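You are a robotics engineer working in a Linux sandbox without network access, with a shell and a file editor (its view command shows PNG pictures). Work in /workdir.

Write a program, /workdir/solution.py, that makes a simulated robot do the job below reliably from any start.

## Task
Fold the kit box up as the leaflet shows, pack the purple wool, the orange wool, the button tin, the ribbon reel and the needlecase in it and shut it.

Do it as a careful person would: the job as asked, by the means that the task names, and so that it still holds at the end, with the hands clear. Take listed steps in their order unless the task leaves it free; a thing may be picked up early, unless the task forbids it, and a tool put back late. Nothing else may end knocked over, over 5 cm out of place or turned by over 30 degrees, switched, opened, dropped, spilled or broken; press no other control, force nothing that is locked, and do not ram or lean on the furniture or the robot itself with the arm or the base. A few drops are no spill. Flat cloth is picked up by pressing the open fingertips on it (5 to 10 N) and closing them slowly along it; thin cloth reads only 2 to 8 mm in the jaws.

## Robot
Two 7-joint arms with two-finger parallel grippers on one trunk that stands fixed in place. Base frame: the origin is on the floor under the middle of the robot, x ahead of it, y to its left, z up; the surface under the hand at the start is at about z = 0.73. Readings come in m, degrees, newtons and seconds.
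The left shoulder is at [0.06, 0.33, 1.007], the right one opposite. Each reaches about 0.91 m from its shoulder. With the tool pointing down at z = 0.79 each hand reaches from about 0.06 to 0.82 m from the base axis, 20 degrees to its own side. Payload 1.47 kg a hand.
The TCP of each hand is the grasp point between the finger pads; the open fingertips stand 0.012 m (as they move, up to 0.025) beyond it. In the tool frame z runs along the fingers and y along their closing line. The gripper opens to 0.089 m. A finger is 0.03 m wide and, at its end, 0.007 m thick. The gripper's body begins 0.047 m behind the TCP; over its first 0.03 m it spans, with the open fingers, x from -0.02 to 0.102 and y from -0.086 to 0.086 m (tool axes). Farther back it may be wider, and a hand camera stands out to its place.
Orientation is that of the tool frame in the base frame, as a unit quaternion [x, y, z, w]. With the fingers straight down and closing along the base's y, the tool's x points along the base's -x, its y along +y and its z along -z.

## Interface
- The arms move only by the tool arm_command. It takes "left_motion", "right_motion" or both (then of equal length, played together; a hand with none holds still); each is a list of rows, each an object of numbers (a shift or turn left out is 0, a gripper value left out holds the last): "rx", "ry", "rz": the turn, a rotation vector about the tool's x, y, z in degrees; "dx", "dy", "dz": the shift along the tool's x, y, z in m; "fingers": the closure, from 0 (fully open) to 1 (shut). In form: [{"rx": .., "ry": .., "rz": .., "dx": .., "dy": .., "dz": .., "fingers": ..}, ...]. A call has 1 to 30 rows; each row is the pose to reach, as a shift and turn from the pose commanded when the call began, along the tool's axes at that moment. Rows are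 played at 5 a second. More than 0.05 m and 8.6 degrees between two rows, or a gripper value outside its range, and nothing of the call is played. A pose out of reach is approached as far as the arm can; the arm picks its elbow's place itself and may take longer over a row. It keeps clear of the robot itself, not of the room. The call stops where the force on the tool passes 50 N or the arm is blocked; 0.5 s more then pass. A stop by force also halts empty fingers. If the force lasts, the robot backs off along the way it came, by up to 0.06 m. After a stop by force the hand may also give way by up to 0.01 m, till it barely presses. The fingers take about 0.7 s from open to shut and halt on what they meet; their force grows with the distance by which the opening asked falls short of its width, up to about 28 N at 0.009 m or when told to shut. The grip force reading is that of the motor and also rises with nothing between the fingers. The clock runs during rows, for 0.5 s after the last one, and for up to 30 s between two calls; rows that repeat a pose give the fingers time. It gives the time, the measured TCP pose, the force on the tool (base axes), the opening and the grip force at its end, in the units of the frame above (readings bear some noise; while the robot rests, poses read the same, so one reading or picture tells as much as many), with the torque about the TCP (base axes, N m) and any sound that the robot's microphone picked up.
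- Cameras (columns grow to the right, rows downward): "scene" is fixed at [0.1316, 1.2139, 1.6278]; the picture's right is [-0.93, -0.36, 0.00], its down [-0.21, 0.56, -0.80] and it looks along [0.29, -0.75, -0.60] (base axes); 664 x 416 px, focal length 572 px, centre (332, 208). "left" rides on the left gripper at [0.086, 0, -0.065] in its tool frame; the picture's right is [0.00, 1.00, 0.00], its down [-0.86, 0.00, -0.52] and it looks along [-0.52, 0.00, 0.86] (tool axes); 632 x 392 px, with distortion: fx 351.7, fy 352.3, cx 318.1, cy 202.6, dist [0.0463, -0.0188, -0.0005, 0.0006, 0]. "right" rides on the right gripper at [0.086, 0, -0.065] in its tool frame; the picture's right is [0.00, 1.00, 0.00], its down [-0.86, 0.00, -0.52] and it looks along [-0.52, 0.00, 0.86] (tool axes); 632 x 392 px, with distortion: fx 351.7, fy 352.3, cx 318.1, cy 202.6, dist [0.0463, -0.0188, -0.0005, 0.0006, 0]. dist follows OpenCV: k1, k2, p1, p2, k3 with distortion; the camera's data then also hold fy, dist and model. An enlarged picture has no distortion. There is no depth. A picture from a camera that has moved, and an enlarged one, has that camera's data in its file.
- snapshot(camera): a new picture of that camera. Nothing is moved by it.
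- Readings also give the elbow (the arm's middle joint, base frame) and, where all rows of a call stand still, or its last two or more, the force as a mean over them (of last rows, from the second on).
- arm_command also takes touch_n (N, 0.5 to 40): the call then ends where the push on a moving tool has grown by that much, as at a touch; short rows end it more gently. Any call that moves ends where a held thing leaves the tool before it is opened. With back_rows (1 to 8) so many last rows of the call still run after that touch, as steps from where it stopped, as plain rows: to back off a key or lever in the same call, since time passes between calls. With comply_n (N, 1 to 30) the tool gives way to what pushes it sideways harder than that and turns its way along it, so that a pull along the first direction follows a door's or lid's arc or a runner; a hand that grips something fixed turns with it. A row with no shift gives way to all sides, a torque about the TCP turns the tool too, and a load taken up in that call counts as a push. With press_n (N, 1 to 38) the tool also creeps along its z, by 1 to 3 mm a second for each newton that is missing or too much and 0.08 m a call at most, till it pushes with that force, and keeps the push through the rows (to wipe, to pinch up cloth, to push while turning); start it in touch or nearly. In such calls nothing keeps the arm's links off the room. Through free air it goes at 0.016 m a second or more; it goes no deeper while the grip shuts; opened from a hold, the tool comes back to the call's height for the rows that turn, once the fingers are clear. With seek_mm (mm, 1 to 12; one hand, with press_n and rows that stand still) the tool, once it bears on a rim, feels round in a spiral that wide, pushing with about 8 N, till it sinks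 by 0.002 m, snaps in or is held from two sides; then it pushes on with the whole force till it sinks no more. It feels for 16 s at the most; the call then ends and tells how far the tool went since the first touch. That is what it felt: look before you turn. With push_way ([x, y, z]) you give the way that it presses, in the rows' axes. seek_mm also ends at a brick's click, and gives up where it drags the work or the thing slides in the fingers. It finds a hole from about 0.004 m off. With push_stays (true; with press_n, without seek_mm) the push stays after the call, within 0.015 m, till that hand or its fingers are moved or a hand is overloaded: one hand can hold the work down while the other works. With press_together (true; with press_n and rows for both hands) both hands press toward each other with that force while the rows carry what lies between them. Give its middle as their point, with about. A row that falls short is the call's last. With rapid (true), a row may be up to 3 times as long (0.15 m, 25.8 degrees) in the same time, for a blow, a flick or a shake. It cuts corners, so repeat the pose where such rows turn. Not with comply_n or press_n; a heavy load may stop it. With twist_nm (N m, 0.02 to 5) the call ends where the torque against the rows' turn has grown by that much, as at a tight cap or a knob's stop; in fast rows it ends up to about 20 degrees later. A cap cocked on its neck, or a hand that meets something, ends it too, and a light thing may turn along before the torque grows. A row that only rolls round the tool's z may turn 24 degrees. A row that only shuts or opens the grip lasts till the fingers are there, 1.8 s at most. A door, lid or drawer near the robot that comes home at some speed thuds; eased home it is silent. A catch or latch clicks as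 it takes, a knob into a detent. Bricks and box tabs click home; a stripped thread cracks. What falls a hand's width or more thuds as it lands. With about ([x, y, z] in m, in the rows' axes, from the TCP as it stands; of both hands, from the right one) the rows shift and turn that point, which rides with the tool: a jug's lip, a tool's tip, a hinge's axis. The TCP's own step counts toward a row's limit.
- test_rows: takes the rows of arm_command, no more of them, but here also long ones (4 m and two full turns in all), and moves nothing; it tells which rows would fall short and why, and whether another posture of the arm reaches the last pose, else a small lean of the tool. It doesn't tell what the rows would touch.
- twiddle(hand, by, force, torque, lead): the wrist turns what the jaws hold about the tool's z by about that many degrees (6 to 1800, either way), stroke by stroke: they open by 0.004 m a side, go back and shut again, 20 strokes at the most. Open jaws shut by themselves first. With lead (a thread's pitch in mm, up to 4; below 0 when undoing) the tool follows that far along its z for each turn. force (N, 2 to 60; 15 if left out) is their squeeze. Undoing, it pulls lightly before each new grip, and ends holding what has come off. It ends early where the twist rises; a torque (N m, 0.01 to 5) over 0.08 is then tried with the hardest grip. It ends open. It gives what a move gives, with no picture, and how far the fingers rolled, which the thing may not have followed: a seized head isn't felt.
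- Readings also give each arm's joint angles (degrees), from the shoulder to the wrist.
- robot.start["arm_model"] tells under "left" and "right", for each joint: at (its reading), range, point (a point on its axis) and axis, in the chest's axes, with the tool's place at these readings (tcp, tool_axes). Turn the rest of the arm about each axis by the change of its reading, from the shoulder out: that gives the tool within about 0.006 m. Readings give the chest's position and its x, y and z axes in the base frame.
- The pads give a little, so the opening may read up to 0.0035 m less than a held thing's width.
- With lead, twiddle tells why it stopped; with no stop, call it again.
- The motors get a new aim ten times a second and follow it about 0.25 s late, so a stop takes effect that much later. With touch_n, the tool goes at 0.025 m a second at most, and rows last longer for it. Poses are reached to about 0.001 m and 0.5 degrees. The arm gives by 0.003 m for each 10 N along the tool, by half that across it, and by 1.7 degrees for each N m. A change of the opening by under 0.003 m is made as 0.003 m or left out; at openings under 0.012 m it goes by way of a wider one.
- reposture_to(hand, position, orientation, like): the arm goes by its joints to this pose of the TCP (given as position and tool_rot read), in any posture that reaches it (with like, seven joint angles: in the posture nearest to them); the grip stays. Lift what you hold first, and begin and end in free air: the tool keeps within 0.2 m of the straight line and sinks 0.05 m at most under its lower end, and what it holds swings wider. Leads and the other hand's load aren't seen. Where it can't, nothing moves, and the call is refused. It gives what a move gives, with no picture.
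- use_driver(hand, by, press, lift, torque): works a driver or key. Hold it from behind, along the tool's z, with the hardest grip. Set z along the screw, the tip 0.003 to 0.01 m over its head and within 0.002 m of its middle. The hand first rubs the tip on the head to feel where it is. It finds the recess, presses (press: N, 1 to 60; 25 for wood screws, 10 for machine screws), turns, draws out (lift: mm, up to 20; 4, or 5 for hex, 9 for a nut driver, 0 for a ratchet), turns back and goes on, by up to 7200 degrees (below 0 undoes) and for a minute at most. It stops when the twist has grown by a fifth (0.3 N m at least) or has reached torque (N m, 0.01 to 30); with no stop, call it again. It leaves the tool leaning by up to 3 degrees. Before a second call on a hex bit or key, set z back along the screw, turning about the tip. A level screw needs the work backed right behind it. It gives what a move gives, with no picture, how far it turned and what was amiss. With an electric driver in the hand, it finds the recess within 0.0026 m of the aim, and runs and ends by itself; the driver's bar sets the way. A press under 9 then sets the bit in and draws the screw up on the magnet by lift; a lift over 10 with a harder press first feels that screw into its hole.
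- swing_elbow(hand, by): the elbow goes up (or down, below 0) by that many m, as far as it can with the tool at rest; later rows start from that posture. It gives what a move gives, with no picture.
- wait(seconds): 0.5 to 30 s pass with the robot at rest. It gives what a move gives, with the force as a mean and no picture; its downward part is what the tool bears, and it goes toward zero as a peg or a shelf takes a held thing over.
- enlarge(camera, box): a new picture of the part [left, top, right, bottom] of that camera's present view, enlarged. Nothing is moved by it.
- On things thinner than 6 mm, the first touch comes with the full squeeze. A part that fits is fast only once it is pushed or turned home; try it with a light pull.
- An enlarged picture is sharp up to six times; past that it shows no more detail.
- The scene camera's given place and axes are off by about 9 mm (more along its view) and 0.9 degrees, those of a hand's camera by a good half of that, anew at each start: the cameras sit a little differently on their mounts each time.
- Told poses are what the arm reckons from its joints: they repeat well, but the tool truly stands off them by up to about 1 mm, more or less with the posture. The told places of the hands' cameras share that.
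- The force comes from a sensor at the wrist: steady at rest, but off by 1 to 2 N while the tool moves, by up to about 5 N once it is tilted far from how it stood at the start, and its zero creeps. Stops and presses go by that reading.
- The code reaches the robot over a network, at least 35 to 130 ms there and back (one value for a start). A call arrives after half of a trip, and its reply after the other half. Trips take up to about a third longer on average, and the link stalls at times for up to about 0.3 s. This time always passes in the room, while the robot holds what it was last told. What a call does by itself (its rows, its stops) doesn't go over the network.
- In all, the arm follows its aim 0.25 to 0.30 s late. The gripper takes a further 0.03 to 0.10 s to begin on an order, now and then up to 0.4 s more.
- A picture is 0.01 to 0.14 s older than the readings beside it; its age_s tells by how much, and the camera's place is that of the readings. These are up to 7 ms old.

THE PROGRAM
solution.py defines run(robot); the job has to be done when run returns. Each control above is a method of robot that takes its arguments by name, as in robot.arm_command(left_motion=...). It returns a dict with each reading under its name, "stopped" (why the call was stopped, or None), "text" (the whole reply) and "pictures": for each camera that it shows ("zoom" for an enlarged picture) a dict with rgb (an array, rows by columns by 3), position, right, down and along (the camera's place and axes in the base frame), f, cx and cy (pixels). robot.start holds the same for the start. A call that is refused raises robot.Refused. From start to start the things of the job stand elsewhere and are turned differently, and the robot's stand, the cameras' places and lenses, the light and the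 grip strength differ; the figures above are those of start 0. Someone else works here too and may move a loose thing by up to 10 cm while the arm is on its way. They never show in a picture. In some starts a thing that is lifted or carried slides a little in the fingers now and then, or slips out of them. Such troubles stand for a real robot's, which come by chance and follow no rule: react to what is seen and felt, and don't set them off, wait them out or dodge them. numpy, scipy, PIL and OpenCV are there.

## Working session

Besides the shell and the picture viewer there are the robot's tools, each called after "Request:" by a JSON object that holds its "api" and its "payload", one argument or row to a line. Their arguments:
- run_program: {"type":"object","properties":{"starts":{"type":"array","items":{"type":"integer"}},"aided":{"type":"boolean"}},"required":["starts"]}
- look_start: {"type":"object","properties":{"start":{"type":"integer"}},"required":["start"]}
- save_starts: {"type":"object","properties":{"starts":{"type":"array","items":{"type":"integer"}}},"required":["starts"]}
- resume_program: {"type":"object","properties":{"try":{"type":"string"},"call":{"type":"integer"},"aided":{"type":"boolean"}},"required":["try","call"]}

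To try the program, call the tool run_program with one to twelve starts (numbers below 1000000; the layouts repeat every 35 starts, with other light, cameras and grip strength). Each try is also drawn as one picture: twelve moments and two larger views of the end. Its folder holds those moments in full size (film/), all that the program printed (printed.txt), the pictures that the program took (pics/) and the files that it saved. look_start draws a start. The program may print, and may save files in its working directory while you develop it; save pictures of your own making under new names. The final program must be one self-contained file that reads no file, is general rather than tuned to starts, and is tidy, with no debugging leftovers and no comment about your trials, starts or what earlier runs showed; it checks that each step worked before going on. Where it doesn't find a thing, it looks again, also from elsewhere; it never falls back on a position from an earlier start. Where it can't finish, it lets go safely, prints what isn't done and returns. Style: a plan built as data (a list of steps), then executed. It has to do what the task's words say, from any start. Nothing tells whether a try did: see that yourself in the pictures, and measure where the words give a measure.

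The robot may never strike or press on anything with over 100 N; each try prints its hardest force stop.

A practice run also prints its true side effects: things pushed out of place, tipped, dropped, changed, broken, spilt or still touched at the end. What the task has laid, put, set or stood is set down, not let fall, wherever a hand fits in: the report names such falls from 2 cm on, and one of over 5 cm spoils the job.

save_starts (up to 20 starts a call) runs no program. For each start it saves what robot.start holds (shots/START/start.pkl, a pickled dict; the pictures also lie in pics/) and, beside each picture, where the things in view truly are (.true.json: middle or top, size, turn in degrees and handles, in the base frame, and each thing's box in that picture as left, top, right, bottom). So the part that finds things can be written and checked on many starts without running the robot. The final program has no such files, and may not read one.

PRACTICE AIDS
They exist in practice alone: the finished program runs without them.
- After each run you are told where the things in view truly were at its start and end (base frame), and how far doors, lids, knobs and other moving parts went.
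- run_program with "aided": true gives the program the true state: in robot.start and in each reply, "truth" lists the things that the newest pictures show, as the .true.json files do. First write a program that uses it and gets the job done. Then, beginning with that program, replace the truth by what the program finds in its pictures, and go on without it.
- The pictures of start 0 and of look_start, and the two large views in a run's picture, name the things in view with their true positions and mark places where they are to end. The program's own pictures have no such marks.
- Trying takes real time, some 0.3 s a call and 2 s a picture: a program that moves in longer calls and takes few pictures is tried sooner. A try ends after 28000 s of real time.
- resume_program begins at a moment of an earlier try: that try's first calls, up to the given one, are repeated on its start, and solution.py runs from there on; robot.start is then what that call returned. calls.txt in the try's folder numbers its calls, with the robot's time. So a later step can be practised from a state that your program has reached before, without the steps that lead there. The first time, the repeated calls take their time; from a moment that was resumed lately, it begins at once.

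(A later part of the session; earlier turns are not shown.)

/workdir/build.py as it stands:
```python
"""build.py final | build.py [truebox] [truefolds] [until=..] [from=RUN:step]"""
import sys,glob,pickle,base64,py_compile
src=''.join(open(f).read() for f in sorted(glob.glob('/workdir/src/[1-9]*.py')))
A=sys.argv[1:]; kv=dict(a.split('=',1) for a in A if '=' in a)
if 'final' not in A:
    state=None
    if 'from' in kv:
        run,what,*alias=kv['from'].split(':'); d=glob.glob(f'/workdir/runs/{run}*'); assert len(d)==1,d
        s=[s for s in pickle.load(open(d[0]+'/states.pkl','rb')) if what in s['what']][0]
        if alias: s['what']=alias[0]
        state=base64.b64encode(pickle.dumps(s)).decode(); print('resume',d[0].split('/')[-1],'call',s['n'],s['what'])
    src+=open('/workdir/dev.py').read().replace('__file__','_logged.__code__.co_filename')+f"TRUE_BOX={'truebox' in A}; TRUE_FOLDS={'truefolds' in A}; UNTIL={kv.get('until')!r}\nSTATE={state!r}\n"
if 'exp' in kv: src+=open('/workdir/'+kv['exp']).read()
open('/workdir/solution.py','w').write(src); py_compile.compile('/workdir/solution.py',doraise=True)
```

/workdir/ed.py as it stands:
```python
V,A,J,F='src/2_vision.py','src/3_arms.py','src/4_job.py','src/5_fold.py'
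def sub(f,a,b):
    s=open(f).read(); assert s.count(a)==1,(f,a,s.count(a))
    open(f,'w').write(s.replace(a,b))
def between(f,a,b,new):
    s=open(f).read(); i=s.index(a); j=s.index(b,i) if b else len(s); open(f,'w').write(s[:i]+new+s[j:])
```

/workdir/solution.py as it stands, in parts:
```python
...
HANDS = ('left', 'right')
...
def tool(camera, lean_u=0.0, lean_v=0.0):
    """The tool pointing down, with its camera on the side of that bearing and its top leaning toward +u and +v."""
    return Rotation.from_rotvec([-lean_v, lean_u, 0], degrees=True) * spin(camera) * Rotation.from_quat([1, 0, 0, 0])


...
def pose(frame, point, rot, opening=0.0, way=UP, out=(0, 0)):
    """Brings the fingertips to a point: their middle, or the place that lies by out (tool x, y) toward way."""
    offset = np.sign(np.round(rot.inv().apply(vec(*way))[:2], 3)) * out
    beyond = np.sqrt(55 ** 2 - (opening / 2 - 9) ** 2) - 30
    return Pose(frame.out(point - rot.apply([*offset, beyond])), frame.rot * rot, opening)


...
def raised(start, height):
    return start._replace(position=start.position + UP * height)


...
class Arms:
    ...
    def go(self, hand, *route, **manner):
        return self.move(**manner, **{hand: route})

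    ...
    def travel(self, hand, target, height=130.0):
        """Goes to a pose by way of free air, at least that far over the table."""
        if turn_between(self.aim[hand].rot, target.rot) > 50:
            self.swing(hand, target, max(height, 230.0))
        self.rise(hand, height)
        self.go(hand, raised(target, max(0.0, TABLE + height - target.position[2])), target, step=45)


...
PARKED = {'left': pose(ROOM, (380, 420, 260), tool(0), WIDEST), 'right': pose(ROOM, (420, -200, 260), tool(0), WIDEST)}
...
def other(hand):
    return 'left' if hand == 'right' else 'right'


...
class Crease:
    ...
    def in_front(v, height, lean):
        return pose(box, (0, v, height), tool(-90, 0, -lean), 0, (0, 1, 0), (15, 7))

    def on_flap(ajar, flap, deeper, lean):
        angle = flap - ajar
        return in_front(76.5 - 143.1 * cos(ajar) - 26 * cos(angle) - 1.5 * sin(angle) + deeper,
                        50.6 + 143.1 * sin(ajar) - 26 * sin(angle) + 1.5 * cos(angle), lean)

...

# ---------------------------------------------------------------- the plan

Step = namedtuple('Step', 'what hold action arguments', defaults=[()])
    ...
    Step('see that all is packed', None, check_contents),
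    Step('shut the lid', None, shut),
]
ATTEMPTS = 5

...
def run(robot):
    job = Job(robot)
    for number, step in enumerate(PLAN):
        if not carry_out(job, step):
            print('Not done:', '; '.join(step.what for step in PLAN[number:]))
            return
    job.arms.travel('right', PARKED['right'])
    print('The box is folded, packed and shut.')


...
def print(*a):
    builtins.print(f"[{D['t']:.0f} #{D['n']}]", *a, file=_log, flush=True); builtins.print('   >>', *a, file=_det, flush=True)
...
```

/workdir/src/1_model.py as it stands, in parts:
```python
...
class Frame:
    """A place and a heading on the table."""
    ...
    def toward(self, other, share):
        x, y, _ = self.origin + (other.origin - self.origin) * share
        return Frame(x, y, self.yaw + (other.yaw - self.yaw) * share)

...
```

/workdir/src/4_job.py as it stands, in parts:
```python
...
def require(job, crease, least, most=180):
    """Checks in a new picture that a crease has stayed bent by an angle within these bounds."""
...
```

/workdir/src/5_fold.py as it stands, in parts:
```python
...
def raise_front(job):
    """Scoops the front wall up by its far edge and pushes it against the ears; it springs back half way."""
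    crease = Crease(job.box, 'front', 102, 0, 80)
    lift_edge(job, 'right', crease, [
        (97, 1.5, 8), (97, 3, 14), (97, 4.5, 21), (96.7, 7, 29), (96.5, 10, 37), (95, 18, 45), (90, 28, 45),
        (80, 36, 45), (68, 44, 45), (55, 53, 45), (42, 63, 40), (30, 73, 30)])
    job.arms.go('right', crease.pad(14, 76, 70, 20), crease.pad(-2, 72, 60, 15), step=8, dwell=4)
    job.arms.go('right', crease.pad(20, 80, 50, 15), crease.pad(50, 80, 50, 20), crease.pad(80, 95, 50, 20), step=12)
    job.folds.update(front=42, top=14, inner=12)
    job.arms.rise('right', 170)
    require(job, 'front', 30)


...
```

```bash
cd /workdir; cat > e.py <<'EOF'
from ed import *
sub(F, "job.folds.update(front=42, top=14, inner=12)", "job.folds.update(front=35, top=18, inner=13)")
sub(F, "require(job, 'front', 30)", "require(job, 'front', 22)")
EOF
python3 e.py; cat src/1_model.py src/2_vision.py
```

```text
"""Folds the kit box, packs the five things into it and shuts it.

Lengths are in mm and angles in degrees.  The box frame has its origin on the table under the
middle of the box's base; u runs along the front wall, v from the front wall to the lid, z up.
"""
import re
from collections import namedtuple
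from contextlib import suppress

import cv2
import numpy as np
from scipy.optimize import least_squares
from scipy.spatial.transform import Rotation

TABLE = 730.0
CARD = 3.0
HANDS = ('left', 'right')
SHOULDER = {'left': np.array([60.0, 330.0, 1007.0]), 'right': np.array([60.0, -330.0, 1007.0])}
UP = np.array([0.0, 0.0, 1.0])


class Trouble(Exception):
    """A step did not work out."""


def vec(*values):
    return np.array(values, float)


def sin(angle):
    return np.sin(np.radians(angle))


def cos(angle):
    return np.cos(np.radians(angle))


def bearing(d):
    return float(np.degrees(np.arctan2(d[1], d[0])))


def wrap(angle, span=360.0):
    return (angle + span / 2) % span - span / 2


def spin(angle):
    return Rotation.from_euler('z', angle, degrees=True)


class Frame:
    """A place and a heading on the table."""

    def __init__(self, x, y, yaw):
        self.origin, self.yaw, self.rot = vec(x, y, TABLE), float(yaw), spin(yaw)

    def out(self, local):
        return self.origin + self.rot.apply(np.array(local, float))

    def into(self, world):
        return self.rot.inv().apply(world - self.origin)

    def toward(self, other, share):
        x, y, _ = self.origin + (other.origin - self.origin) * share
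        return Frame(x, y, self.yaw + (other.yaw - self.yaw) * share)

    def near(self, other, reach, turn):
        return np.linalg.norm(self.origin - other.origin) < reach and abs(wrap(self.yaw - other.yaw)) < turn


# ---------------------------------------------------------------- the box and the things

def both_sides(half):
    return half + [(-u, v) for u, v in half[::-1]]


# name: (parent, point on the crease, way out from the crease, outline on the flat blank)
PANELS = {
    'base': (None, (0, 0), (0, 0), both_sides([(96.5, -76.5), (96.5, 76.5)])),
    'front': ('base', (0, -76.5), (0, -1), both_sides([(98, -76.5), (98, -125.7)])),
    'top': ('front', (0, -125.7), (0, -1), both_sides([(93.3, -125.7), (93.3, -132.4)])),
    'inner': ('top', (0, -132.4), (0, -1), both_sides(
        [(93.3, -132.4), (91, -179.4), (70.5, -179.4), (69.5, -182.6), (36.5, -182.6)])),
    'back': ('base', (0, 76.5), (0, 1), both_sides([(98, 76.5), (98, 125.6)])),
    'lid': ('back', (0, 125.6), (0, 1), both_sides([(92, 125.6), (92, 268.7)])),
    'flap': ('lid', (0, 268.7), (0, 1), both_sides([(86.5, 268.7), (75.5, 307.5)])),
}
SIDE = [(96.5, -73.3), (145, -73.3), (145, 73.3), (96.5, 73.3)]
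WING = [(92, 130.5), (100, 132.4), (107, 137.4), (116, 147.4), (124, 159.4), (132.7, 175.4), (132.7, 244.8),
        (92, 260.8)]
EAR = {1: [(99.5, 73.3), (143.3, 73.3), (143.3, 108.7), (133, 129.2), (99.5, 129.2)],
       -1: [(99.5, -73.3), (143.3, -73.3), (143.3, -112), (133, -133.2), (99.5, -133.2)]}
for _side in (1, -1):
    PANELS['side', _side] = ('base', (96.5 * _side, 0), (_side, 0), np.multiply(SIDE, (_side, 1)))
    PANELS['wing', _side] = ('lid', (92 * _side, 222), (_side, 0), np.multiply(WING, (_side, 1)))
    for _end in (1, -1):
        PANELS['ear', _side, _end] = (('side', _side), (120 * _side, 73.3 * _end), (0, _end),
                                      np.multiply(EAR[_end], (_side, 1)))


def layout(frame, folds):
    """For each panel the matrix that takes its points on the flat blank to the room, creases standing at folds."""
    places = {'base': np.column_stack([frame.rot.as_matrix(), frame.origin])}
    for name, (parent, crease, (a, b), _) in PANELS.items():
        if parent:
            angle, pivot = folds.get(name, 0.0), vec(*crease, CARD / 2)
            cross = np.array([[0, 0, -a], [0, 0, -b], [a, b, 0]], float)
            turn = np.eye(3) + sin(angle) * cross + (1 - cos(angle)) * cross @ cross
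            places[name] = places[parent] @ np.block([[turn, (pivot - turn @ pivot)[:, None]], [vec(0, 0, 0, 1)]])
    return places


def put(place, points):
    return points @ place[:, :3].T + place[:, 3]


def face(name, height):
    corners = np.array(PANELS[name][3], float)
    return np.column_stack([corners, np.full(len(corners), height)])


def solid(name):
    return np.vstack([face(name, 0), face(name, CARD)])


# name: (length, width, height, height of what is seen from above, hue, least strength of colour, area seen)
THINGS = {
    'purple wool': (62, 42, 18, 11, 52, 0.45, 1650),
    'orange wool': (62, 42, 18, 11, -57, 0.7, 1650),
    'button tin': (47, 47, 18, 18, None, None, None),
    'ribbon reel': (50, 50, 17, 17, 180, 0.16, 1500),
    'needlecase': (80, 22, 16, 9, 0, 0.35, 1800),
}


def footprint(name, place):
    """Points that fill a thing's outline on the table."""
    length, width = THINGS[name][:2]
    a, b = np.meshgrid(np.linspace(-1, 1, 13), np.linspace(-1, 1, 9))
    if length == width:
        a, b = a * np.sqrt(1 - b * b / 2), b * np.sqrt(1 - a * a / 2)
    return place.out(np.column_stack([a.ravel() * length / 2, b.ravel() * width / 2, 0 * a.ravel()]))


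# ---------------------------------------------------------------- seeing

class Shot:
    """A hand camera's picture without distortion; mount is that camera's shift and turn off its told place."""

    def __init__(self, picture, mount):
        self.lens = np.array([[picture['f'], 0, picture['cx']],
                              [0, picture.get('fy', picture['f']), picture['cy']], [0, 0, 1]], float)
        rgb = np.asarray(picture['rgb'], np.float32)
        self.rgb = cv2.undistort(rgb, self.lens, np.array(picture.get('dist', [0] * 5), float))
        self.position = np.array(picture['position']) * 1000
        self.axes = np.array([picture['right'], picture['down'], picture['along']], float).T
        self.mount = mount
        grey = self.rgb.mean(2)
        self.lit = cv2.erode(np.uint8(grey > 0.4 * np.median(grey)), np.ones((3, 3))).astype(np.float32)
        self.light = np.log(grey + 6)
        logs = np.log(self.rgb + 6)
        self.warmth = logs[..., 0] - logs[..., 2]
        self.cardness = self.warmth + 0.3 * self.light
        tint = logs[..., [0, 2]] - logs[..., 1:2]
        self.tint = tint - np.median(tint[self.lit > 0], 0)

    def project(self, points):
        axes = self.axes @ Rotation.from_rotvec(self.mount[3:], degrees=True).as_matrix()
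        seen = (points - self.position - self.axes @ self.mount[:3]) @ axes @ self.lens.T
        return seen[..., :2] / np.maximum(seen[..., 2:], 1.0)


def sample(image, pixels):
    pixels = pixels.astype(np.float32)
    return cv2.remap(image, pixels[..., 0], pixels[..., 1], cv2.INTER_LINEAR)


def grid(middle, half, pitch, height):
    """Points of a level square; columns run along x and rows along y."""
    steps = np.arange(-half, half + pitch / 2, pitch)
    x, y = np.meshgrid(middle[0] + steps, middle[1] + steps)
    return np.stack([x, y, np.full_like(x, TABLE + height)], -1)


def paint(shape, outlines):
    mask = np.zeros(shape, np.uint8)
    for corners in outlines:
        cv2.fillConvexPoly(mask, cv2.convexHull(np.int32(np.clip(corners, -2e4, 2e4) * 16)), 1, shift=4)
    return mask


def silhouette(shot, places):
    """For each panel: its points that lie on the box's outline in the picture, and the outline's normals there."""
    mask = paint(np.multiply(shot.lit.shape, 4),
                 [shot.project(put(places[name], solid(name))) * 4 + 1.5 for name in PANELS])
    for name in PANELS:
        points, normals = [], []
        for corners in (face(name, 0), face(name, CARD)):
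            pixels = shot.project(put(places[name], corners))
            for a, b, run in zip(corners, np.roll(corners, -1, 0), np.roll(pixels, -1, 0) - pixels):
                count = int(np.linalg.norm(b - a) / 5)
                if count >= 2 and np.linalg.norm(run) > 4:
                    points += [np.linspace(a, b, count + 2)[1:-1]] * 2
                    normals += [np.tile(vec(run[1], -run[0]) * side / np.linalg.norm(run), (count, 1))
                                for side in (1, -1)]
        if points:
            points, normals = np.vstack(points), np.vstack(normals)
            pixels = shot.project(put(places[name], points))
            covered = sample(mask, (pixels[:, None] + normals[:, None] * vec(-1, 0.6, 2, 4, 7)[:, None]) * 4 + 1.5)
            keep = (covered[:, 0] > 0) & ~covered[:, 1:].any(1)
            if keep.any():
                yield name, points[keep], pixels[keep], normals[keep]


def edges(shot, pixels, normals, reach):
    """Seeks the step from card to table along each normal; gives where it is and how high."""
    steps = np.arange(-reach - 2, reach + 2.1, 0.5)
    line = pixels[:, None] + normals[:, None] * steps[:, None]
    across = normals[:, None, ::-1] * (1, -1)
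    profile = sum(sample(shot.cardness, line + k * across) for k in (-2, -1, 0, 1, 2)) / 5
    drop = cv2.filter2D(profile, -1, vec(1, 2, 2, 1.5, 0, -1.5, -2, -2, -1)[None] / 6.5)
    lit = cv2.erode(sample(shot.lit, line), np.ones((1, 9))) > 0.99
    best = np.argmax((drop * lit * (1 - 0.4 * (steps / reach) ** 2))[:, 4:-4], 1) + 4
    before, peak, after = (drop[np.arange(len(best)), best + k] for k in (-1, 0, 1))
    nudge = np.clip((after - before) / np.maximum(2 * (2 * peak - before - after), 1e-6), -1, 1)
    return pixels + normals * (steps[best] + 0.5 * nudge)[:, None], peak * lit[np.arange(len(best)), best]


def fit(shots, frame, folds, loose=None, mounts=(), reaches=(12, 6, 3, 3)):
    """Fits the box's place to its outline in the pictures, and with it the creases in loose (name: how
    uncertain) and the given camera mounts.  Gives the place, the folds, and how much of the outline agrees
    and how much is in view."""
    loose = loose or {}
    first = 3 + len(loose)
    values = np.concatenate([frame.origin[:2], [frame.yaw], [folds.get(name, 0.0) for name in loose], *mounts])
    expected = np.concatenate([values[:first], np.zeros(6 * len(mounts))])
    spread = np.concatenate([[10, 10, 4], list(loose.values()), np.tile([4, 4, 4, 0.4, 0.4, 0.4], len(mounts))])

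    def adopt(values):
        for k, mount in enumerate(mounts):
            mount[:] = values[first + 6 * k:first + 6 * k + 6]
        return Frame(*values[:3]), {**folds, **dict(zip(loose, values[3:first]))}

    def misses(values):
        places = layout(*adopt(values))
        return np.concatenate([(values - expected) / spread] + [
            ((shot.project(put(places[name], points)) - found) * normals).sum(1)
            for shot, name, points, found, normals in matches])

    for reach in reaches:
        matches, visible = [], 0
        for shot in shots:
            parts = [(name, points, *edges(shot, pixels, normals, reach), normals)
                     for name, points, pixels, normals in silhouette(shot, layout(*adopt(values)))]
            for name, points, found, height, normals in parts:
                good = height > 0.09
                visible += np.count_nonzero(height)
                matches.append((shot, name, points[good], found[good], normals[good]))
        values = least_squares(misses, values, loss='cauchy', f_scale=reach / 5, max_nfev=15).x
    return *adopt(values), 5 * int((np.abs(misses(values)[len(values):]) < 1.2).sum()), 5 * visible


def likeliest_fold(shot, frame, folds, name, angles=range(-45, 130, 3)):
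    """The angle of one crease at which the box's outline meets most edges in the picture."""
    def score(angle):
        parts = silhouette(shot, layout(frame, {**folds, name: angle}))
        heights = [edges(shot, pixels, normals, 3)[1] for _, _, pixels, normals in parts]
        return sum(np.where(h == 0, 0, np.clip(h - 0.1, -0.1, 0.1)).sum() for h in heights)
    return float(max(angles, key=score))


def search(shot, frame, folds, reach, turns):
    """The place within reach of frame, turned by one of turns, where the box's outline fits best."""
    pitch, half, ways = 4, 400, ((1, 0), (0, 1))
    pixels = shot.project(grid(frame.origin, half + reach, pitch, 0))
    seen = cv2.erode(np.uint8(sample(shot.lit, pixels) > 0.99), np.ones((3, 3)))
    warmth = sample(cv2.blur(shot.warmth, (3, 3)), pixels)
    slopes = [np.clip(cv2.Sobel(warmth, cv2.CV_32F, *way) / 4, -0.12, 0.12) * seen for way in ways]
    eye = shot.position - frame.origin
    best = (-np.inf, frame)
    for turn in turns:
        places = layout(Frame(*frame.origin[:2], frame.yaw + turn), folds)
        solids = [put(places[name], solid(name)) - frame.origin for name in PANELS]
        cast = [eye + (points - eye) * eye[2] / np.maximum(eye[2] - points[:, 2:], 20) for points in solids]
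        mask = paint((2 * half // pitch + 1,) * 2, [(points[:, :2] + half) / pitch for points in cast])
        mask = cv2.GaussianBlur(mask.astype(np.float32), (0, 0), 1.0)
        score = sum(cv2.matchTemplate(slope, cv2.Sobel(mask, cv2.CV_32F, *way), cv2.TM_CCORR)
                    for slope, way in zip(slopes, ways))
        _, top, _, at = cv2.minMaxLoc(score)
        if top > best[0]:
            best = (top, Frame(*(frame.origin[:2] + vec(*at) * pitch - reach), frame.yaw + turn))
    return best[1]


def find_label(shot, points, pitch):
    """The tin's label: a pale disc with print on it, paler than the rim round it."""
    pixels = shot.project(points)
    light = cv2.GaussianBlur(sample(shot.light, pixels), (0, 0), 0.7 / pitch)
    seen = sample(shot.lit, pixels)

    def ring(image, radius):
        return np.array([cv2.warpAffine(image, np.array([[1, 0, -radius * cos(a) / pitch],
                                                         [0, 1, -radius * sin(a) / pitch]]), image.shape[::-1])
                         for a in range(0, 360, 20)])

    def over_label(image):
        return cv2.blur(image, (int(26 / pitch) | 1,) * 2)

    step = ring(light, 18) - np.minimum(ring(light, 22), ring(light, 25))
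    score = np.percentile(step, 20, axis=0) + 0.2 * step.mean(0)
    printed = np.sqrt(np.maximum(over_label(light * light) - over_label(light) ** 2, 0))
    colour = np.linalg.norm(over_label(sample(shot.tint, pixels)), axis=2)
    score *= (ring(seen, 26).min(0) > 0.99) & (colour < 0.3) & (printed > 0.03)
    _, top, _, (column, row) = cv2.minMaxLoc(score)
    if top < 0.25:
        return None
    peak = (score > 0.75 * top) & (np.linalg.norm(points - points[row, column], axis=2) < 6)
    return Frame(*points[peak].mean(0)[:2], 0)


def find_thing(shot, name, middle, half, floor=0.0):
    """Where a thing lies, if the picture shows it whole within half of middle; the heading is its long way."""
    length, width, _, level, hue, strength, area = THINGS[name]
    pitch = 1.0 if half < 200 else 1.5
    points = grid(middle, half, pitch, floor + level)
    if hue is None:
        return find_label(shot, points, pitch)
    pixels = shot.project(points)
    tint = sample(cv2.blur(shot.tint, (3, 3)), pixels)
    hues = np.degrees(np.arctan2(tint[..., 1], tint[..., 0]))
    mask = np.uint8((np.abs(wrap(hues - hue)) < (40 if hue == 180 else 22)) & (np.linalg.norm(tint, axis=2) > strength))
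    mask = cv2.morphologyEx(mask, cv2.MORPH_CLOSE, np.ones((3, 3)))
    blobs = cv2.findContours(mask, cv2.RETR_EXTERNAL, cv2.CHAIN_APPROX_NONE)[0]
    mask = cv2.morphologyEx(cv2.drawContours(mask, blobs, -1, 1, -1), cv2.MORPH_OPEN, np.ones((5, 5)))
    blobs = [cv2.convexHull(blob) for blob in cv2.findContours(mask, cv2.RETR_EXTERNAL, cv2.CHAIN_APPROX_NONE)[0]]
    blobs = [blob for blob in blobs if 0.6 < cv2.contourArea(blob) * pitch ** 2 / area < 1.8]
    if not blobs:
        return None
    blob = max(blobs, key=cv2.contourArea)
    rim = pixels[blob[:, 0, 1], blob[:, 0, 0]]
    if rim.min() < 3 or (rim > np.subtract(shot.lit.shape[::-1], 4)).any() or blob.min() < 1 \
            or blob.max() > len(mask) - 2:
        return None
    (column, row), (along, across), heading = cv2.minAreaRect(blob)
    if 'wool' in name:
        inside = cv2.erode(paint(mask.shape, [blob[:, 0]]), np.ones((7, 7))) > 0
        light = sample(shot.light, pixels)
        dx, dy = (cv2.Sobel(light, cv2.CV_32F, *way)[inside] for way in ((1, 0), (0, 1)))
        along, across = (np.abs(dx * cos(a) + dy * sin(a)).mean() for a in (heading, heading + 90))
    x, y = points[0, 0, :2] + vec(column, row) * pitch
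    return Frame(x, y, 0 if length == width else heading if along > across else heading + 90)


def bare_table(shot, spots, radius):
    """For each spot, whether the picture shows nothing but table within radius of it."""
    disc = np.array([(r * cos(a), r * sin(a), 0) for r in (radius, radius / 2) for a in range(0, 360, 20)])
    pixels = shot.project(spots[:, None] + disc)
    plain = np.linalg.norm(sample(cv2.blur(shot.tint, (7, 7)), pixels), axis=2) < 0.17
    return (plain & (sample(shot.lit, pixels) > 0.99)).all(1)


def warmth_at(shot, spot):
    """How warm the colour is round a spot on the table: card is warmer than the table."""
    return np.median(sample(shot.warmth, shot.project(grid(spot, 20, 4, 0))))
```

```bash
cd /workdir; cat src/3_arms.py
```

```text
# ---------------------------------------------------------------- moving

Pose = namedtuple('Pose', 'position rot opening')
ROOM = Frame(0, 0, 0)
DOWN = -UP
WIDEST = 88.5
EASY_STRETCH = 630


def tool(camera, lean_u=0.0, lean_v=0.0):
    """The tool pointing down, with its camera on the side of that bearing and its top leaning toward +u and +v."""
    return Rotation.from_rotvec([-lean_v, lean_u, 0], degrees=True) * spin(camera) * Rotation.from_quat([1, 0, 0, 0])


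def reaching(camera, lean):
    """The tool pointing down and out along the camera's bearing."""
    return tool(camera, -lean * cos(camera), -lean * sin(camera))


def pose(frame, point, rot, opening=0.0, way=UP, out=(0, 0)):
    """Brings the fingertips to a point: their middle, or the place that lies by out (tool x, y) toward way."""
    offset = np.sign(np.round(rot.inv().apply(vec(*way))[:2], 3)) * out
    beyond = np.sqrt(55 ** 2 - (opening / 2 - 9) ** 2) - 30
    return Pose(frame.out(point - rot.apply([*offset, beyond])), frame.rot * rot, opening)


def view(frame, spot, rot, distance, opening=WIDEST):
    """Puts the hand's camera that far from a spot, with the spot a little above the middle of its picture."""
    eye = distance * vec(-sin(25), 0, cos(25)) + (86, 0, -65)
    return Pose(frame.out(vec(*spot, 0) - rot.apply(eye)), frame.rot * rot, opening)


def raised(start, height):
    return start._replace(position=start.position + UP * height)


def turn_between(first, second):
    return np.degrees((first.inv() * second).magnitude())


def stretch(hand, target):
    """How far the arm has to reach out to its wrist."""
    along = target.rot.apply(UP)
    wrist = target.position - 247 * along - SHOULDER[hand]
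    return np.hypot(np.linalg.norm(np.cross(wrist, along)) - 76, wrist @ along)


def aloft(hand, start, height):
    """The pose raised to at least that height over the table, and drawn in if the arm would be stretched there."""
    target = raised(start, max(0.0, TABLE + height - start.position[2]))
    inward = (SHOULDER[hand] - target.position) * (1, 1, 0)
    inward *= 1.2 * max(0.0, stretch(hand, target) - EASY_STRETCH) / np.linalg.norm(inward)
    return target._replace(position=target.position + inward)


class Arms:
    """Moves the hands through poses given in the room, and keeps the newest readings."""

    def __init__(self, robot):
        self.robot, self.reply, self.aim, self.clicks = robot, robot.start, {}, 0
        self.mounts = {hand: np.zeros(6) for hand in HANDS}
        for hand in HANDS:
            self.aim[hand] = self.measured(hand)._replace(opening=min(self.opening(hand), WIDEST))

    def call(self, control, **arguments):
        try:
            return getattr(self.robot, control)(**arguments)
        except self.robot.Refused as refusal:
            raise Trouble(f'the robot refused: {refusal}') from refusal

    def measured(self, hand):
        return Pose(vec(*self.reply[hand + '_position']) * 1000, Rotation.from_quat(self.reply[hand + '_tool_rot']),
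                    self.opening(hand))

    def opening(self, hand):
        return self.reply[hand + '_opening'] * 1000

    def force(self, hand):
        return vec(*self.reply.get(hand + '_mean force', self.reply[hand + '_contact_force']))

    def sync(self, hand):
        """Takes the measured pose for the commanded one, as it is in free air and after a stop."""
        self.aim[hand] = self.measured(hand)._replace(opening=self.aim[hand].opening)

    def look(self, hand):
        return Shot(self.call('snapshot', camera=hand)['pictures'][hand], self.mounts[hand])

    def row(self, hand, target):
        start = self.aim[hand]
        shift = start.rot.inv().apply(target.position - start.position) / 1000
        turn = (start.rot.inv() * target.rot).as_rotvec(degrees=True)
        closure = max(0.0, 1 - (target.opening + 0.4) / 88.9) if target.opening > 0 else 1.0
        return dict(zip(('dx', 'dy', 'dz', 'rx', 'ry', 'rz', 'fingers'), map(float, (*shift, *turn, closure))))

    def play(self, paths, **options):
        """Plays one pose a row.  Gives whether the move ended at a touch."""
        done, total = 0, min(map(len, paths.values()))
        while done < total:
            self.reply = self.call('arm_command', **options, **{
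                hand + '_motion': [self.row(hand, target) for target in path[done:done + 30]]
                for hand, path in paths.items()})
            stopped = self.reply['stopped']
            self.clicks += ''.join(re.findall('heard.*', self.reply['text'])).count('click')
            played = re.search(r'row (\d+)', stopped or '')
            done = min(done + (int(played.group(1)) if played else 30), total)
            for hand, path in paths.items():
                self.aim[hand] = path[done - 1]
                if stopped or 'out of reach' in self.reply['text']:
                    self.sync(hand)
            if 'out of reach' in self.reply['text']:
                raise Trouble('a pose is out of reach')
            if stopped and 'left the tool' in stopped:
                self.move(**{hand: [path[done - 1]] for hand, path in paths.items()})
            elif stopped and 'touch_n' in options:
                return True
            elif stopped:
                raise Trouble(stopped)
        return False

    def move(self, step=30.0, turn=8.0, dwell=0, touch=None, **routes):
        """Takes the named hands through their lists of poses together, in rows of at most step and turn."""
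        paths = {hand: [self.aim[hand]] for hand in routes}
        for targets in zip(*routes.values()):
            legs = [(paths[hand], paths[hand][-1], target) for hand, target in zip(routes, targets)]
            count = max(int(np.ceil(need - 1e-6)) for _, a, b in legs for need in (
                1, np.linalg.norm(b.position - a.position) / step, turn_between(a.rot, b.rot) / turn,
                abs(b.opening - a.opening) / 30))
            for path, a, b in legs:
                path += [Pose(a.position + (b.position - a.position) * share,
                              a.rot * Rotation.from_rotvec((a.rot.inv() * b.rot).as_rotvec() * share),
                              a.opening + (b.opening - a.opening) * share)
                         for share in np.linspace(0, 1, count + 1)[1:]]
        return self.play({hand: path[1:] + path[-1:] * dwell for hand, path in paths.items()},
                         **({'touch_n': touch} if touch else {}))

    def go(self, hand, *route, **manner):
        return self.move(**manner, **{hand: route})

    def fingers(self, hand, opening, dwell=2):
        self.go(hand, self.aim[hand]._replace(opening=opening), dwell=dwell)

    def press(self, hand, way, force, rows, **options):
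        """Creeps along a way in the room till the hand pushes with that force.  The aim does not follow the creep."""
        push_way = self.aim[hand].rot.inv().apply(way / np.linalg.norm(way))
        self.play({hand: [self.aim[hand]] * rows}, press_n=force, push_way=push_way.tolist(), **options)

    def rise(self, hand, height):
        """Goes up till the TCP is at least that far over the table."""
        if self.aim[hand].position[2] < TABLE + height - 1:
            self.go(hand, aloft(hand, self.aim[hand], height), step=45, dwell=1)
            self.sync(hand)

    def swing(self, hand, target, height):
        """Goes high over a pose by the joints, ending with the elbow up.  Where no way is found, it only rises."""
        heading = bearing(target.position - SHOULDER[hand]) * (1 if hand == 'right' else -1)
        self.rise(hand, height)
        for end in (aloft(hand, target, height), aloft(hand, target, height + 80)):
            with suppress(Trouble):
                self.reply = self.call('reposture_to', hand=hand, position=(end.position / 1000).tolist(),
                                       orientation=end.rot.as_quat().tolist(), like=[heading, 20, 0, 85, 0, 60, 0])
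                break
        self.sync(hand)

    def travel(self, hand, target, height=130.0):
        """Goes to a pose by way of free air, at least that far over the table."""
        if turn_between(self.aim[hand].rot, target.rot) > 50:
            self.swing(hand, target, max(height, 230.0))
        self.rise(hand, height)
        self.go(hand, raised(target, max(0.0, TABLE + height - target.position[2])), target, step=45)
```

```bash
cd /workdir; cat src/4_job.py
```

```text
# ---------------------------------------------------------------- keeping track

WORK = Frame(480, 168, -4)
PARKED = {'left': pose(ROOM, (380, 420, 260), tool(0), WIDEST), 'right': pose(ROOM, (420, -200, 260), tool(0), WIDEST)}

# The hand that steadies the box: where it presses and how hard (None: it grips), and how the other one looks on.
Hold = namedtuple('Hold', 'hand spot rot force watch')
BASE_BY_RIGHT = Hold('right', (0, -50), tool(-90, 0, -25), 35, ((0, 30), 90))
BASE_BY_LEFT = Hold('left', (0, 50), tool(90, 0, 25), 30, ((0, -50), -90))
FRONT_WALL = Hold('right', (0, -73), tool(0), None, ((0, 90), 90))
LID = Hold('right', (0, 160), tool(-90, 0, -30), 35, ((0, 200), 90))
TRAY = Hold('right', (-35, -15), tool(-90, 0, -30), 25, ((0, 110), 90))
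FROM_THE_FRONT = ((0, 10), -90)


class Job:
    """The arms, and what is known of the box and the things."""

    def __init__(self, robot):
        self.arms, self.box, self.hold, self.carried = Arms(robot), None, None, None
        self.folds, self.things = {}, {}


def other(hand):
    return 'left' if hand == 'right' else 'right'


def free_hand(job):
    """The hand that can look at the box, with the spot to look at and its camera's bearing."""
    return (other(job.hold.hand), *job.hold.watch) if job.hold else ('right', *FROM_THE_FRONT)


def clearance(job):
    """A height at which a hand passes over the box."""
    return 130 if job.folds.get('back', 0) < 10 else 230


def recognise(job, shot):
    """Takes the box's place from a picture, seeking it also round about.  Gives whether it was seen."""
    guesses = (job.box, search(shot, job.box, job.folds, 140, range(-45, 46, 3)))
    box, folds, agreeing, visible = max((fit([shot], guess, job.folds, dict.fromkeys(job.folds, 4.0))
                                         for guess in guesses), key=lambda result: result[2])
    if agreeing < max(250, 0.3 * visible):
        return False
    job.box, job.folds = box, folds
    return True


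def look_at_box(job):
    """Measures the box's place, from one side after another till a picture agrees.  Gives that picture."""
    hand, spot, camera = free_hand(job)
    for swing, distance in ((0, 330), (-50 if camera > 0 else 50, 380), (0, 450)):
        job.arms.travel(hand, view(job.box, spot, tool(camera + swing), distance), clearance(job))
        shot = job.arms.look(hand)
        if recognise(job, shot):
            return shot
    raise Trouble('the box is not to be seen')


def require(job, crease, least, most=180):
    """Checks in a new picture that a crease has stayed bent by an angle within these bounds."""
    shot = look_at_box(job)
    angle = likeliest_fold(shot, job.box, job.folds, crease)
    if not least <= angle <= most:
        job.folds[crease] = angle
        raise Trouble(f'the crease stands at {angle:.0f} degrees')


def pin(job, hand, contact, force):
    """Sets the shut fingertips down on the box and leaves them pressing."""
    job.arms.travel(hand, raised(contact, 7))
    job.arms.go(hand, contact, step=2)
    job.arms.press(hand, DOWN, force, 9, push_stays=True, comply_n=1)
    job.arms.sync(hand)
    if job.arms.force(hand)[2] < force / 2:
        raise Trouble('the box is not held down')


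def unpin(job, hand):
    job.arms.sync(hand)
    job.arms.press(hand, DOWN, 1, 6, comply_n=1)
    job.arms.sync(hand)


def take_hold(job, hold):
    """Steadies the box in the given way, or leaves it free."""
    arms = job.arms
    if job.hold is hold:
        return
    if job.hold:
        hand, force, job.hold = job.hold.hand, job.hold.force, None
        if force:
            unpin(job, hand)
        else:
            arms.fingers(hand, 30)
        arms.rise(hand, 130)
    if hold:
        spot, camera = hold.watch
        arms.travel(other(hold.hand), view(job.box, spot, tool(camera), 330), clearance(job))
        if hold.force:
            pin(job, hold.hand, pose(job.box, (*hold.spot, CARD), hold.rot, 0, DOWN, (15, 6)), hold.force)
        else:
            arms.travel(hold.hand, pose(job.box, (*hold.spot, 22), hold.rot, 30))
            arms.go(hold.hand, pose(job.box, (*hold.spot, 22), hold.rot), dwell=2)
        job.hold, expected = hold, job.box
        if not hold.force and not 7 < arms.opening(hold.hand) < 13:
            raise Trouble('the front wall is not in the grip')
        look_at_box(job)
        if not job.box.near(expected, 15, 6):
            raise Trouble('the box has moved')


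# ---------------------------------------------------------------- the things

TABLE_VIEWS = [view(ROOM, spot, reaching(camera, 25), distance) for spot, camera, distance in (
    ((630, -80), 80, 500), ((560, -120), 0, 520), ((520, 120), 45, 480), ((400, -100), 45, 480))]
SLOTS = {'purple wool': (-46, -26), 'orange wool': (9, -26), 'button tin': (21, 38), 'ribbon reel': (-42, 37),
         'needlecase': (56, -18.5)}
Grasp = namedtuple('Grasp', 'camera lean width')


def survey(job, names):
    """Finds the named things, from one view after another.  Gives the pictures."""
    shots, missing = [], set(names)
    for target in TABLE_VIEWS:
        job.arms.travel('right', target, clearance(job))
        shots.append(job.arms.look('right'))
        for name in list(missing):
            place = find_thing(shots[-1], name, (620, -30), 400)
            if place:
                job.things[name] = place
                missing.remove(name)
        if not missing:
            return shots
    raise Trouble(f'not found: {", ".join(missing)}')


def grip_pose(place, grasp):
    """The fingers round a thing, their lowest corner just over the table.  The grasp goes by the thing's heading."""
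    beyond = 0.22 * grasp.lean
    return pose(place, (beyond * cos(grasp.camera), beyond * sin(grasp.camera), 4 + 15 * sin(grasp.lean)),
                reaching(grasp.camera, grasp.lean), grasp.width)


def off_wall(job, points):
    """How far outside the tray's walls the points lie."""
    u, v, _ = job.box.into(points).T
    return np.maximum(abs(u) - 97, abs(v) - 76)


def crowded(job, name, grasp):
    """Whether an open finger would come down on another thing or on a wall of the box."""
    spread = min(grasp.width + 28, WIDEST) / 2 + 5
    fingers = job.things[name].out(spin(grasp.camera).apply(
        [(x, y, 0) for x in (-15, 0, 15) for y in (-spread, spread)]))
    neighbours = np.vstack([footprint(each, place) for each, place in job.things.items() if each != name])
    return np.linalg.norm(fingers[:, None] - neighbours, axis=2).min() < 9 or (abs(off_wall(job, fingers)) < 12).any()


def choose_grasp(job, name):
    """The plainest grasp that is in reach and has room: upright and across the thing, if that can be."""
    place, (length, width) = job.things[name], THINGS[name][:2]
    outward = bearing(place.origin - SHOULDER['right']) - place.yaw
    if length == width:
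        ways = [(abs(askew) / 10, outward + askew, width) for askew in range(-75, 91, 15)]
    else:
        ways = [(abs(askew), askew, width) for askew in range(-30, 31, 10)] + [(length - 25, 90, length)]
    options = []
    for cost, camera, span in ways:
        for lean in (0, 15, 25, 35, 45, 55):
            usual = outward if lean else -10 - place.yaw
            grasp = Grasp(usual + wrap(camera - usual, 180), lean, span)
            strain = max(0.0, stretch('right', raised(grip_pose(place, grasp), 30)) - EASY_STRETCH + 8)
            options.append((cost + lean + 8 * strain + 100 * crowded(job, name, grasp), grasp))
    return min(options)[1]


def approach(job, name):
    """Brings the right hand close before a thing, measures where it lies now and gives the grasp for it."""
    for _ in range(4):
        before, grasp = job.things[name], choose_grasp(job, name)
        target = grip_pose(before, grasp)
        job.arms.travel('right', Pose(target.position - target.rot.apply(UP * 110), target.rot, WIDEST), 100)
        place = find_thing(job.arms.look('right'), name, before.origin, 150)
        if not place:
            survey(job, [name])
            continue
        job.things[name] = Frame(*place.origin[:2], before.yaw + wrap(place.yaw - before.yaw, 180))
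        if job.things[name].near(before, 25, 15):
            return grasp
    raise Trouble(f'the {name} is not to be seen')


def check_grip(job):
    name, grasp = job.carried
    if not grasp.width - 6 < job.arms.opening('right') < grasp.width + 9:
        raise Trouble(f'the {name} is not in the grip')


def pick_up(job, name, grasp):
    arms, opened = job.arms, grip_pose(job.things[name], grasp)._replace(opening=min(grasp.width + 28, WIDEST))
    arms.go('right', raised(opened, 55), step=45)
    if arms.go('right', opened, step=5, touch=4):
        raise Trouble(f'the fingers met something beside the {name}')
    arms.fingers('right', grasp.width - 10)
    job.carried = name, grasp
    check_grip(job)
    carry(job, raised(opened, 26), step=9)


def carry(job, *route, step=25):
    for target in route:
        job.arms.go('right', target._replace(opening=job.arms.aim['right'].opening), step=step)
        check_grip(job)


def set_down(job, target, spread):
    """Lowers the held thing till it bears, and lets go."""
    arms = job.arms
    touched = arms.go('right', raised(target, -6)._replace(opening=arms.aim['right'].opening), step=4, touch=3)
    if not touched or arms.aim['right'].position[2] > target.position[2] + 22:
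        raise Trouble(f'the {job.carried[0]} found no rest')
    arms.fingers('right', min(arms.opening('right') + spread, WIDEST))
    job.carried = None
    arms.rise('right', 130)


def put_back(job):
    """Returns a thing that is still in the fingers to where it was taken from."""
    arms, (name, grasp) = job.arms, job.carried
    target = grip_pose(job.things[name], grasp)._replace(opening=arms.aim['right'].opening)
    arms.sync('right')
    if arms.opening('right') > target.opening + 3:
        if np.linalg.norm((arms.aim['right'].position - target.position)[:2]) > 5:
            arms.travel('right', raised(target, 26), 90)
        set_down(job, target, 20)


def in_the_way(job, points, margin=0):
    """For each point, whether a thing that lay there would be met by the box or by the hands at work on it."""
    def within(frame, half, front):
        u, v, _ = frame.into(points).T
        return (np.abs(u) < half + margin) & (front - margin < v) & (v < 360 + margin)

    if job.folds:
        zones = [(job.box, 180, -170)]
    else:
        zones = [(WORK, 235, -170), (WORK, 150, -250)]
        zones += [(frame, *zone) for frame in slide(job.box, WORK) for zone in ((195, -190), (150, -230))]
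    return np.any([within(*zone) for zone in zones], 0)


def put_aside(job, name, shots):
    """Moves a thing to the nearest spot that the pictures show bare and that is out of the way and in easy reach."""
    grasp = approach(job, name)
    place, spots = job.things[name], grid((480, -120), 240, 10, 0).reshape(-1, 3)
    distance = np.linalg.norm((spots - SHOULDER['right'])[:, :2], axis=1)
    free = np.any([bare_table(shot, spots, 42) for shot in shots], 0) & ~in_the_way(job, spots, 10)
    free &= (300 + 4 * grasp.lean < distance) & (distance < 680)
    for neighbour in set(job.things) - {name}:
        free &= np.linalg.norm(spots - job.things[neighbour].origin, axis=1) > 85
    if not free.any():
        raise Trouble(f'there is no room to put the {name} aside')
    spot = min(spots[free], key=lambda spot: np.linalg.norm(spot - place.origin))
    swing = bearing(spot - SHOULDER['right']) - bearing(place.origin - SHOULDER['right'])
    goal = Frame(*spot[:2], place.yaw + swing)
    pick_up(job, name, grasp)
    target = grip_pose(goal, grasp)
    if job.folds and off_wall(job, np.linspace(place.origin, goal.origin)).min() < 30:
        carry(job, raised(job.arms.aim['right'], 40), raised(target, 66))
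    carry(job, raised(target, 26))
    set_down(job, target, 20)
    job.things[name] = Frame(*spot[:2], goal.yaw if THINGS[name][0] > THINGS[name][1] else 0)


def make_room(job):
    job.arms.travel('left', PARKED['left'])
    for _ in range(len(THINGS) + 2):
        shots = survey(job, THINGS)
        obstacles = [name for name, place in job.things.items() if in_the_way(job, place.origin[None])[0]]
        if not obstacles:
            return
        put_aside(job, min(obstacles, key=lambda name: job.things[name].origin[1]), shots)
    raise Trouble('things still lie in the way')


def packed(job, name, shot):
    """Whether a picture shows a thing in the box, clear of the strips that the lid's wings and flap will need."""
    place = find_thing(shot, name, job.box.origin, 150, CARD)
    if not place:
        return False
    job.things[name] = place
    u, v, _ = job.box.into(footprint(name, place)).T
    return abs(u).max() < 88 and -64 < v.min() and v.max() < 74


def pack(job, name):
    def over_box(spot, height):
        return pose(job.box, (*spot, 4 + height), tool(-90), grasp.width)

    job.arms.travel('left', PARKED['left'], clearance(job))
    if packed(job, name, look_at_box(job)):
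        return
    grasp = approach(job, name)
    if packed(job, name, job.arms.look('right')):
        return
    if grasp.lean or grasp.width != THINGS[name][1]:
        put_aside(job, name, survey(job, [name]))
        grasp = approach(job, name)
    pick_up(job, name, grasp)
    u, v, _ = job.box.into(job.things[name].origin)
    if v > -135:
        carry(job, raised(job.arms.aim['right'], 40), over_box(np.clip((u, v), -150, 150), 66))
    else:
        carry(job, over_box((SLOTS[name][0], -135), 26), over_box((SLOTS[name][0], -135), 64))
    carry(job, over_box(SLOTS[name], 64))
    set_down(job, over_box(SLOTS[name], CARD), 6)
    job.things[name] = Frame(*job.box.out((*SLOTS[name], 0))[:2], job.box.yaw + 90)
    if not packed(job, name, look_at_box(job)):
        raise Trouble(f'the {name} does not lie well in the box')


def check_contents(job):
    shot = look_at_box(job)
    for name in [name for name in THINGS if not packed(job, name, shot)]:
        pack(job, name)


# ---------------------------------------------------------------- the flat blank

# Each notch: its tip, and the outward normals of its two edges.
NOTCHES = {'right': ((-93.3, -133.2), ((0, -1), (-1, 0))), 'left': ((99.6, 129.2), ((0, 1), (0.743, -0.669)))}
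# Each view: the v of the spot looked at, the camera's bearing and the lean.
FIRST_VIEWS = {'left': ((150, 0, 25), (-20, 0, 25), (64, -90, 15), (64, 90, 0))}
FULL_VIEWS = {'right': ((-50, -94, 0), (-100, 0, 25), (20, 80, 30)),
              'left': ((64, -90, 20), (190, 0, 25), (-60, 0, 25), (30, 86, 0))}


def find_blank(job):
    job.arms.travel('right', PARKED['right'])
    first = job.box.out((0, 64, 0))[:2] if job.box else (540, 240)
    for spot, camera in ((first, 0), ((600, 280), -60), ((450, 150), 0), ((560, 380), 0)):
        job.arms.travel('left', view(ROOM, spot, reaching(camera, 25), 480))
        shot = job.arms.look('left')
        guess = search(shot, Frame(*spot, 0), {}, 240, range(-180, 180, 4))
        box, _, agreeing, _ = fit([shot], guess, {})
        if agreeing > 600:
            job.box = box
            return
    raise Trouble('the flat box is not to be seen')


def slide(start, goal):
    """The places by which the blank slides to the goal, turning about its middle."""
    middle, turn = vec(0, 64, 0), wrap(goal.yaw - start.yaw)
    shift = goal.out(middle) - start.out(middle)
    for share in np.linspace(0, 1, int(max(np.linalg.norm(shift) / 10, abs(turn) / 3)) + 2):
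        yaw = start.yaw + turn * share
        yield Frame(*(start.out(middle) + shift * min(1.0, 1.5 * share) - spin(yaw).apply(middle))[:2], yaw)


def peg(frame, notch, rot, lean, slack):
    """The leaning, shut fingertips on the table in a notch of the blank, that far from both its edges."""
    apex, normals = notch
    along, across = (frame.rot.inv().apply(rot.apply(axis))[:2] for axis in ((1, 0, 0), (0, 1, 0)))
    corners = np.array([along / cos(lean) * run + across * side for side in (-7, 7)
                        for run in (CARD * cos(lean) / sin(lean), -CARD * sin(lean) / cos(lean))])
    point = np.linalg.solve(normals, normals @ apex + slack - (corners @ normals.T).min(0))
    return pose(ROOM, frame.out((*point, 0)) - ROOM.origin, rot, 0, DOWN, (15, 0))


def cage(hand, frames, notch):
    """The poses by which a fingertip enters a notch and goes with it, pressing lightly and leaning as suits the arm."""
    def way(first, last, lean):
        rots = [reaching(camera, lean) for camera in np.linspace(first, last, len(frames))]
        return [peg(frames[0], notch, rots[0], lean, 8)] + [
            peg(frame, notch, rot, lean, -1.5) for frame, rot in zip(frames, rots)]

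    def strain(way):
        stretches = [stretch(hand, target) for target in way]
        return max(0.0, max(stretches) - EASY_STRETCH + 15) + max(0.0, 330 - min(stretches))

    outward = bearing(frames[0].out((*notch[0], 0)) - SHOULDER[hand])
    choices = [(outward, outward, 35), (outward, outward, 48)] if hand == 'right' else [
        (-90, -90, 35), (-60, -75, 35), (-115, -90, 35), (-30, -60, 35), (-140, -90, 35), (0, -45, 35)]
    return min((way(*choice) for choice in choices), key=strain)


def slide_blank(job):
    """Slides the blank to the work place between two fingertips, set into opposite notches of its edge."""
    arms, frames, side, ways = job.arms, list(slide(job.box, WORK)), 1 if wrap(job.box.yaw) > -20 else -1, {}
    for hand, notch in NOTCHES.items():
        way = cage(hand, frames, [np.multiply(part, (side, 1)) for part in notch])
        arms.travel(hand, raised(way[0], 9), 100)
        arms.go(hand, raised(way[0], -6), step=3, touch=2)
        level = min(arms.aim[hand].position[2] - way[0].position[2], 1.0)
        ways[hand] = [raised(target, level - 1.5) for target in way]
    arms.move(step=8, dwell=1, **ways)
    arms.move(step=20, **{hand: [raised(way[-1], 8), raised(way[-1], 60)] for hand, way in ways.items()})
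    job.box = WORK


def square_blank(job):
    for _ in range(4):
        find_blank(job)
        if job.box.near(WORK, 12, 3):
            return
        slide_blank(job)
    raise Trouble('the blank does not lie square')


def calibrate(job, views):
    """Measures the blank from several sides, and with it how the hands' cameras sit on their mounts."""
    shots = []
    for hand in views:
        job.arms.travel(other(hand), PARKED[other(hand)])
        for v, camera, lean in views[hand]:
            job.arms.travel(hand, view(ROOM, job.box.out((0, v, 0))[:2], reaching(camera, lean), 330))
            shots.append(job.arms.look(hand))
    job.box, _, agreeing, visible = fit(shots, job.box, {}, mounts=[job.arms.mounts[hand] for hand in views])
    if agreeing < 0.6 * visible:
        find_blank(job)
        raise Trouble('the pictures of the blank disagree')
```

```bash
cd /workdir; cat > e.py <<'EOF'
from ed import *
sub('/workdir/src/1_model.py', """    def toward(self, other, share):
        x, y, _ = self.origin + (other.origin - self.origin) * share
        return Frame(x, y, self.yaw + (other.yaw - self.yaw) * share)

""", "")
EOF
python3 e.py; python3 build.py final; awk 'length>120{print FILENAME": "FNR": "length": "$0}' solution.py; python3 -m pyflakes solution.py 2>&1 | head; python3 - <<'EOF'
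import ast,re
s=open('/workdir/solution.py').read(); t=ast.parse(s)
names=[n.name for n in ast.walk(t) if isinstance(n,(ast.FunctionDef,ast.ClassDef))]+[x.id for n in t.body if isinstance(n,ast.Assign) for tg in n.targets for x in ast.walk(tg) if isinstance(x,ast.Name)]
print([n for n in set(names) if len(re.findall(r'\b'+n+r'\b',s))<2])
EOF
wc solution.py
```

```text
solution.py: 1199: 124:         return pose(box, (0, 78.5 + back, 40.4 - min(back / 3, 10)), tool(0, 0, lean), opening, (0, 1, 0), (0, opening / 2))
solution.py: 1224: 122:     arms.go('right', raised(arms.aim['right'], 3), in_front(-112, 62, 20), in_front(-112, 125, 12), on_flap(30, 35, 0, 8))
python3.13: No module named pyflakes
[]
 1312  7705 61659 solution.py
```

```bash
cd /workdir; cat > e.py <<'EOF'
from ed import *
sub(F, """        return pose(box, (0, 78.5 + back, 40.4 - min(back / 3, 10)), tool(0, 0, lean), opening, (0, 1, 0), (0, opening / 2))""",
"""        point = (0, 78.5 + back, 40.4 - min(back / 3, 10))
        return pose(box, point, tool(0, 0, lean), opening, (0, 1, 0), (0, opening / 2))""")
sub(F, """    arms.go('right', raised(arms.aim['right'], 3), in_front(-112, 62, 20), in_front(-112, 125, 12), on_flap(30, 35, 0, 8))""",
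"""    arms.go('right', raised(arms.aim['right'], 3), in_front(-112, 62, 20), in_front(-112, 125, 12),
            on_flap(30, 35, 0, 8))""")
sub(F, """# ---------------------------------------------------------------- the plan
""", """def park(job):
    for hand in HANDS:
        job.arms.travel(hand, PARKED[hand])


# ---------------------------------------------------------------- the plan
""")
sub(F, """    Step('shut the lid', None, shut),
""", """    Step('shut the lid', None, shut),
    Step('take the hands clear', None, park),
""")
sub(F, """    job.arms.travel('right', PARKED['right'])
    print('The box""", """    print('The box""")
EOF
python3 e.py; python3 build.py final; awk 'length>120{print FILENAME": "FNR": "length": "$0}' solution.py; tail -75 solution.py; rm -rf src_081; cp -r src src_081
```

```text
    with suppress(Trouble):
        shot = look_at_box(job)
        behind, in_front = (warmth_at(shot, job.box.out((0, v, 0))) for v in (165, -125))
        return behind < in_front + 0.11 and likeliest_fold(shot, job.box, job.folds, 'lid') >= 80
    return False


def park(job):
    for hand in HANDS:
        job.arms.travel(hand, PARKED[hand])


# ---------------------------------------------------------------- the plan

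Step = namedtuple('Step', 'what hold action arguments', defaults=[()])
SIDES = (('right', 1), ('left', -1))
PLAN = [
    Step('find the flat box', None, find_blank),
    Step('measure the blank where it lies', None, calibrate, [FIRST_VIEWS]),
    Step('make room for folding', None, make_room),
    Step('lay the blank square', None, square_blank),
    Step('measure the blank at the work place', None, calibrate, [FULL_VIEWS]),
    *(Step(f'raise the {name} side', BASE_BY_RIGHT, raise_side, [side]) for name, side in SIDES),
    *(Step(f'turn in the {name} front ear', BASE_BY_LEFT, turn_ear, [side, -1]) for name, side in SIDES),
    Step('raise the front wall', BASE_BY_LEFT, raise_front),
    Step('roll the front wall over and lock it', BASE_BY_LEFT, lock_front),
    *(Step(f'turn in the {name} back ear', FRONT_WALL, turn_ear, [side, 1]) for name, side in SIDES),
    Step('raise the back wall', FRONT_WALL, raise_back),
    Step('lay the lid back', FRONT_WALL, lay_lid_back),
    *(Step(f'fold the {name} wing', LID, fold_wing, [side]) for name, side in SIDES),
    Step('fold the flap', LID, fold_flap),
    Step('stand the lid up again', TRAY, stand_lid_up),
    *(Step(f'pack the {name}', None, pack, [name]) for name in THINGS),
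    Step('see that all is packed', None, check_contents),
    Step('shut the lid', None, shut),
    Step('take the hands clear', None, park),
]
ATTEMPTS = 5


def let_go(job):
    """Sets down what is carried and brings both hands up clear of the box, the steadying one last."""
    arms = job.arms
    if job.carried:
        with suppress(Trouble):
            put_back(job)
        job.carried = None
    for hand in HANDS if job.hold and job.hold.hand == 'right' else HANDS[::-1]:
        with suppress(Trouble):
            if job.hold and hand == job.hold.hand:
                take_hold(job, None)
            arms.sync(hand)
            arms.fingers(hand, min(max(arms.aim[hand].opening, arms.opening(hand) + 10), WIDEST))
            arms.rise(hand, 200)


def carry_out(job, step):
    for _ in range(ATTEMPTS):
        try:
            take_hold(job, step.hold)
            step.action(job, *step.arguments)
            return True
        except Trouble as trouble:
            print(f'{step.what}: {trouble}')
            let_go(job)
    return False


def run(robot):
    job = Job(robot)
    for number, step in enumerate(PLAN):
        if not carry_out(job, step):
            print('Not done:', '; '.join(step.what for step in PLAN[number:]))
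            return
    print('The box is folded, packed and shut.')
```

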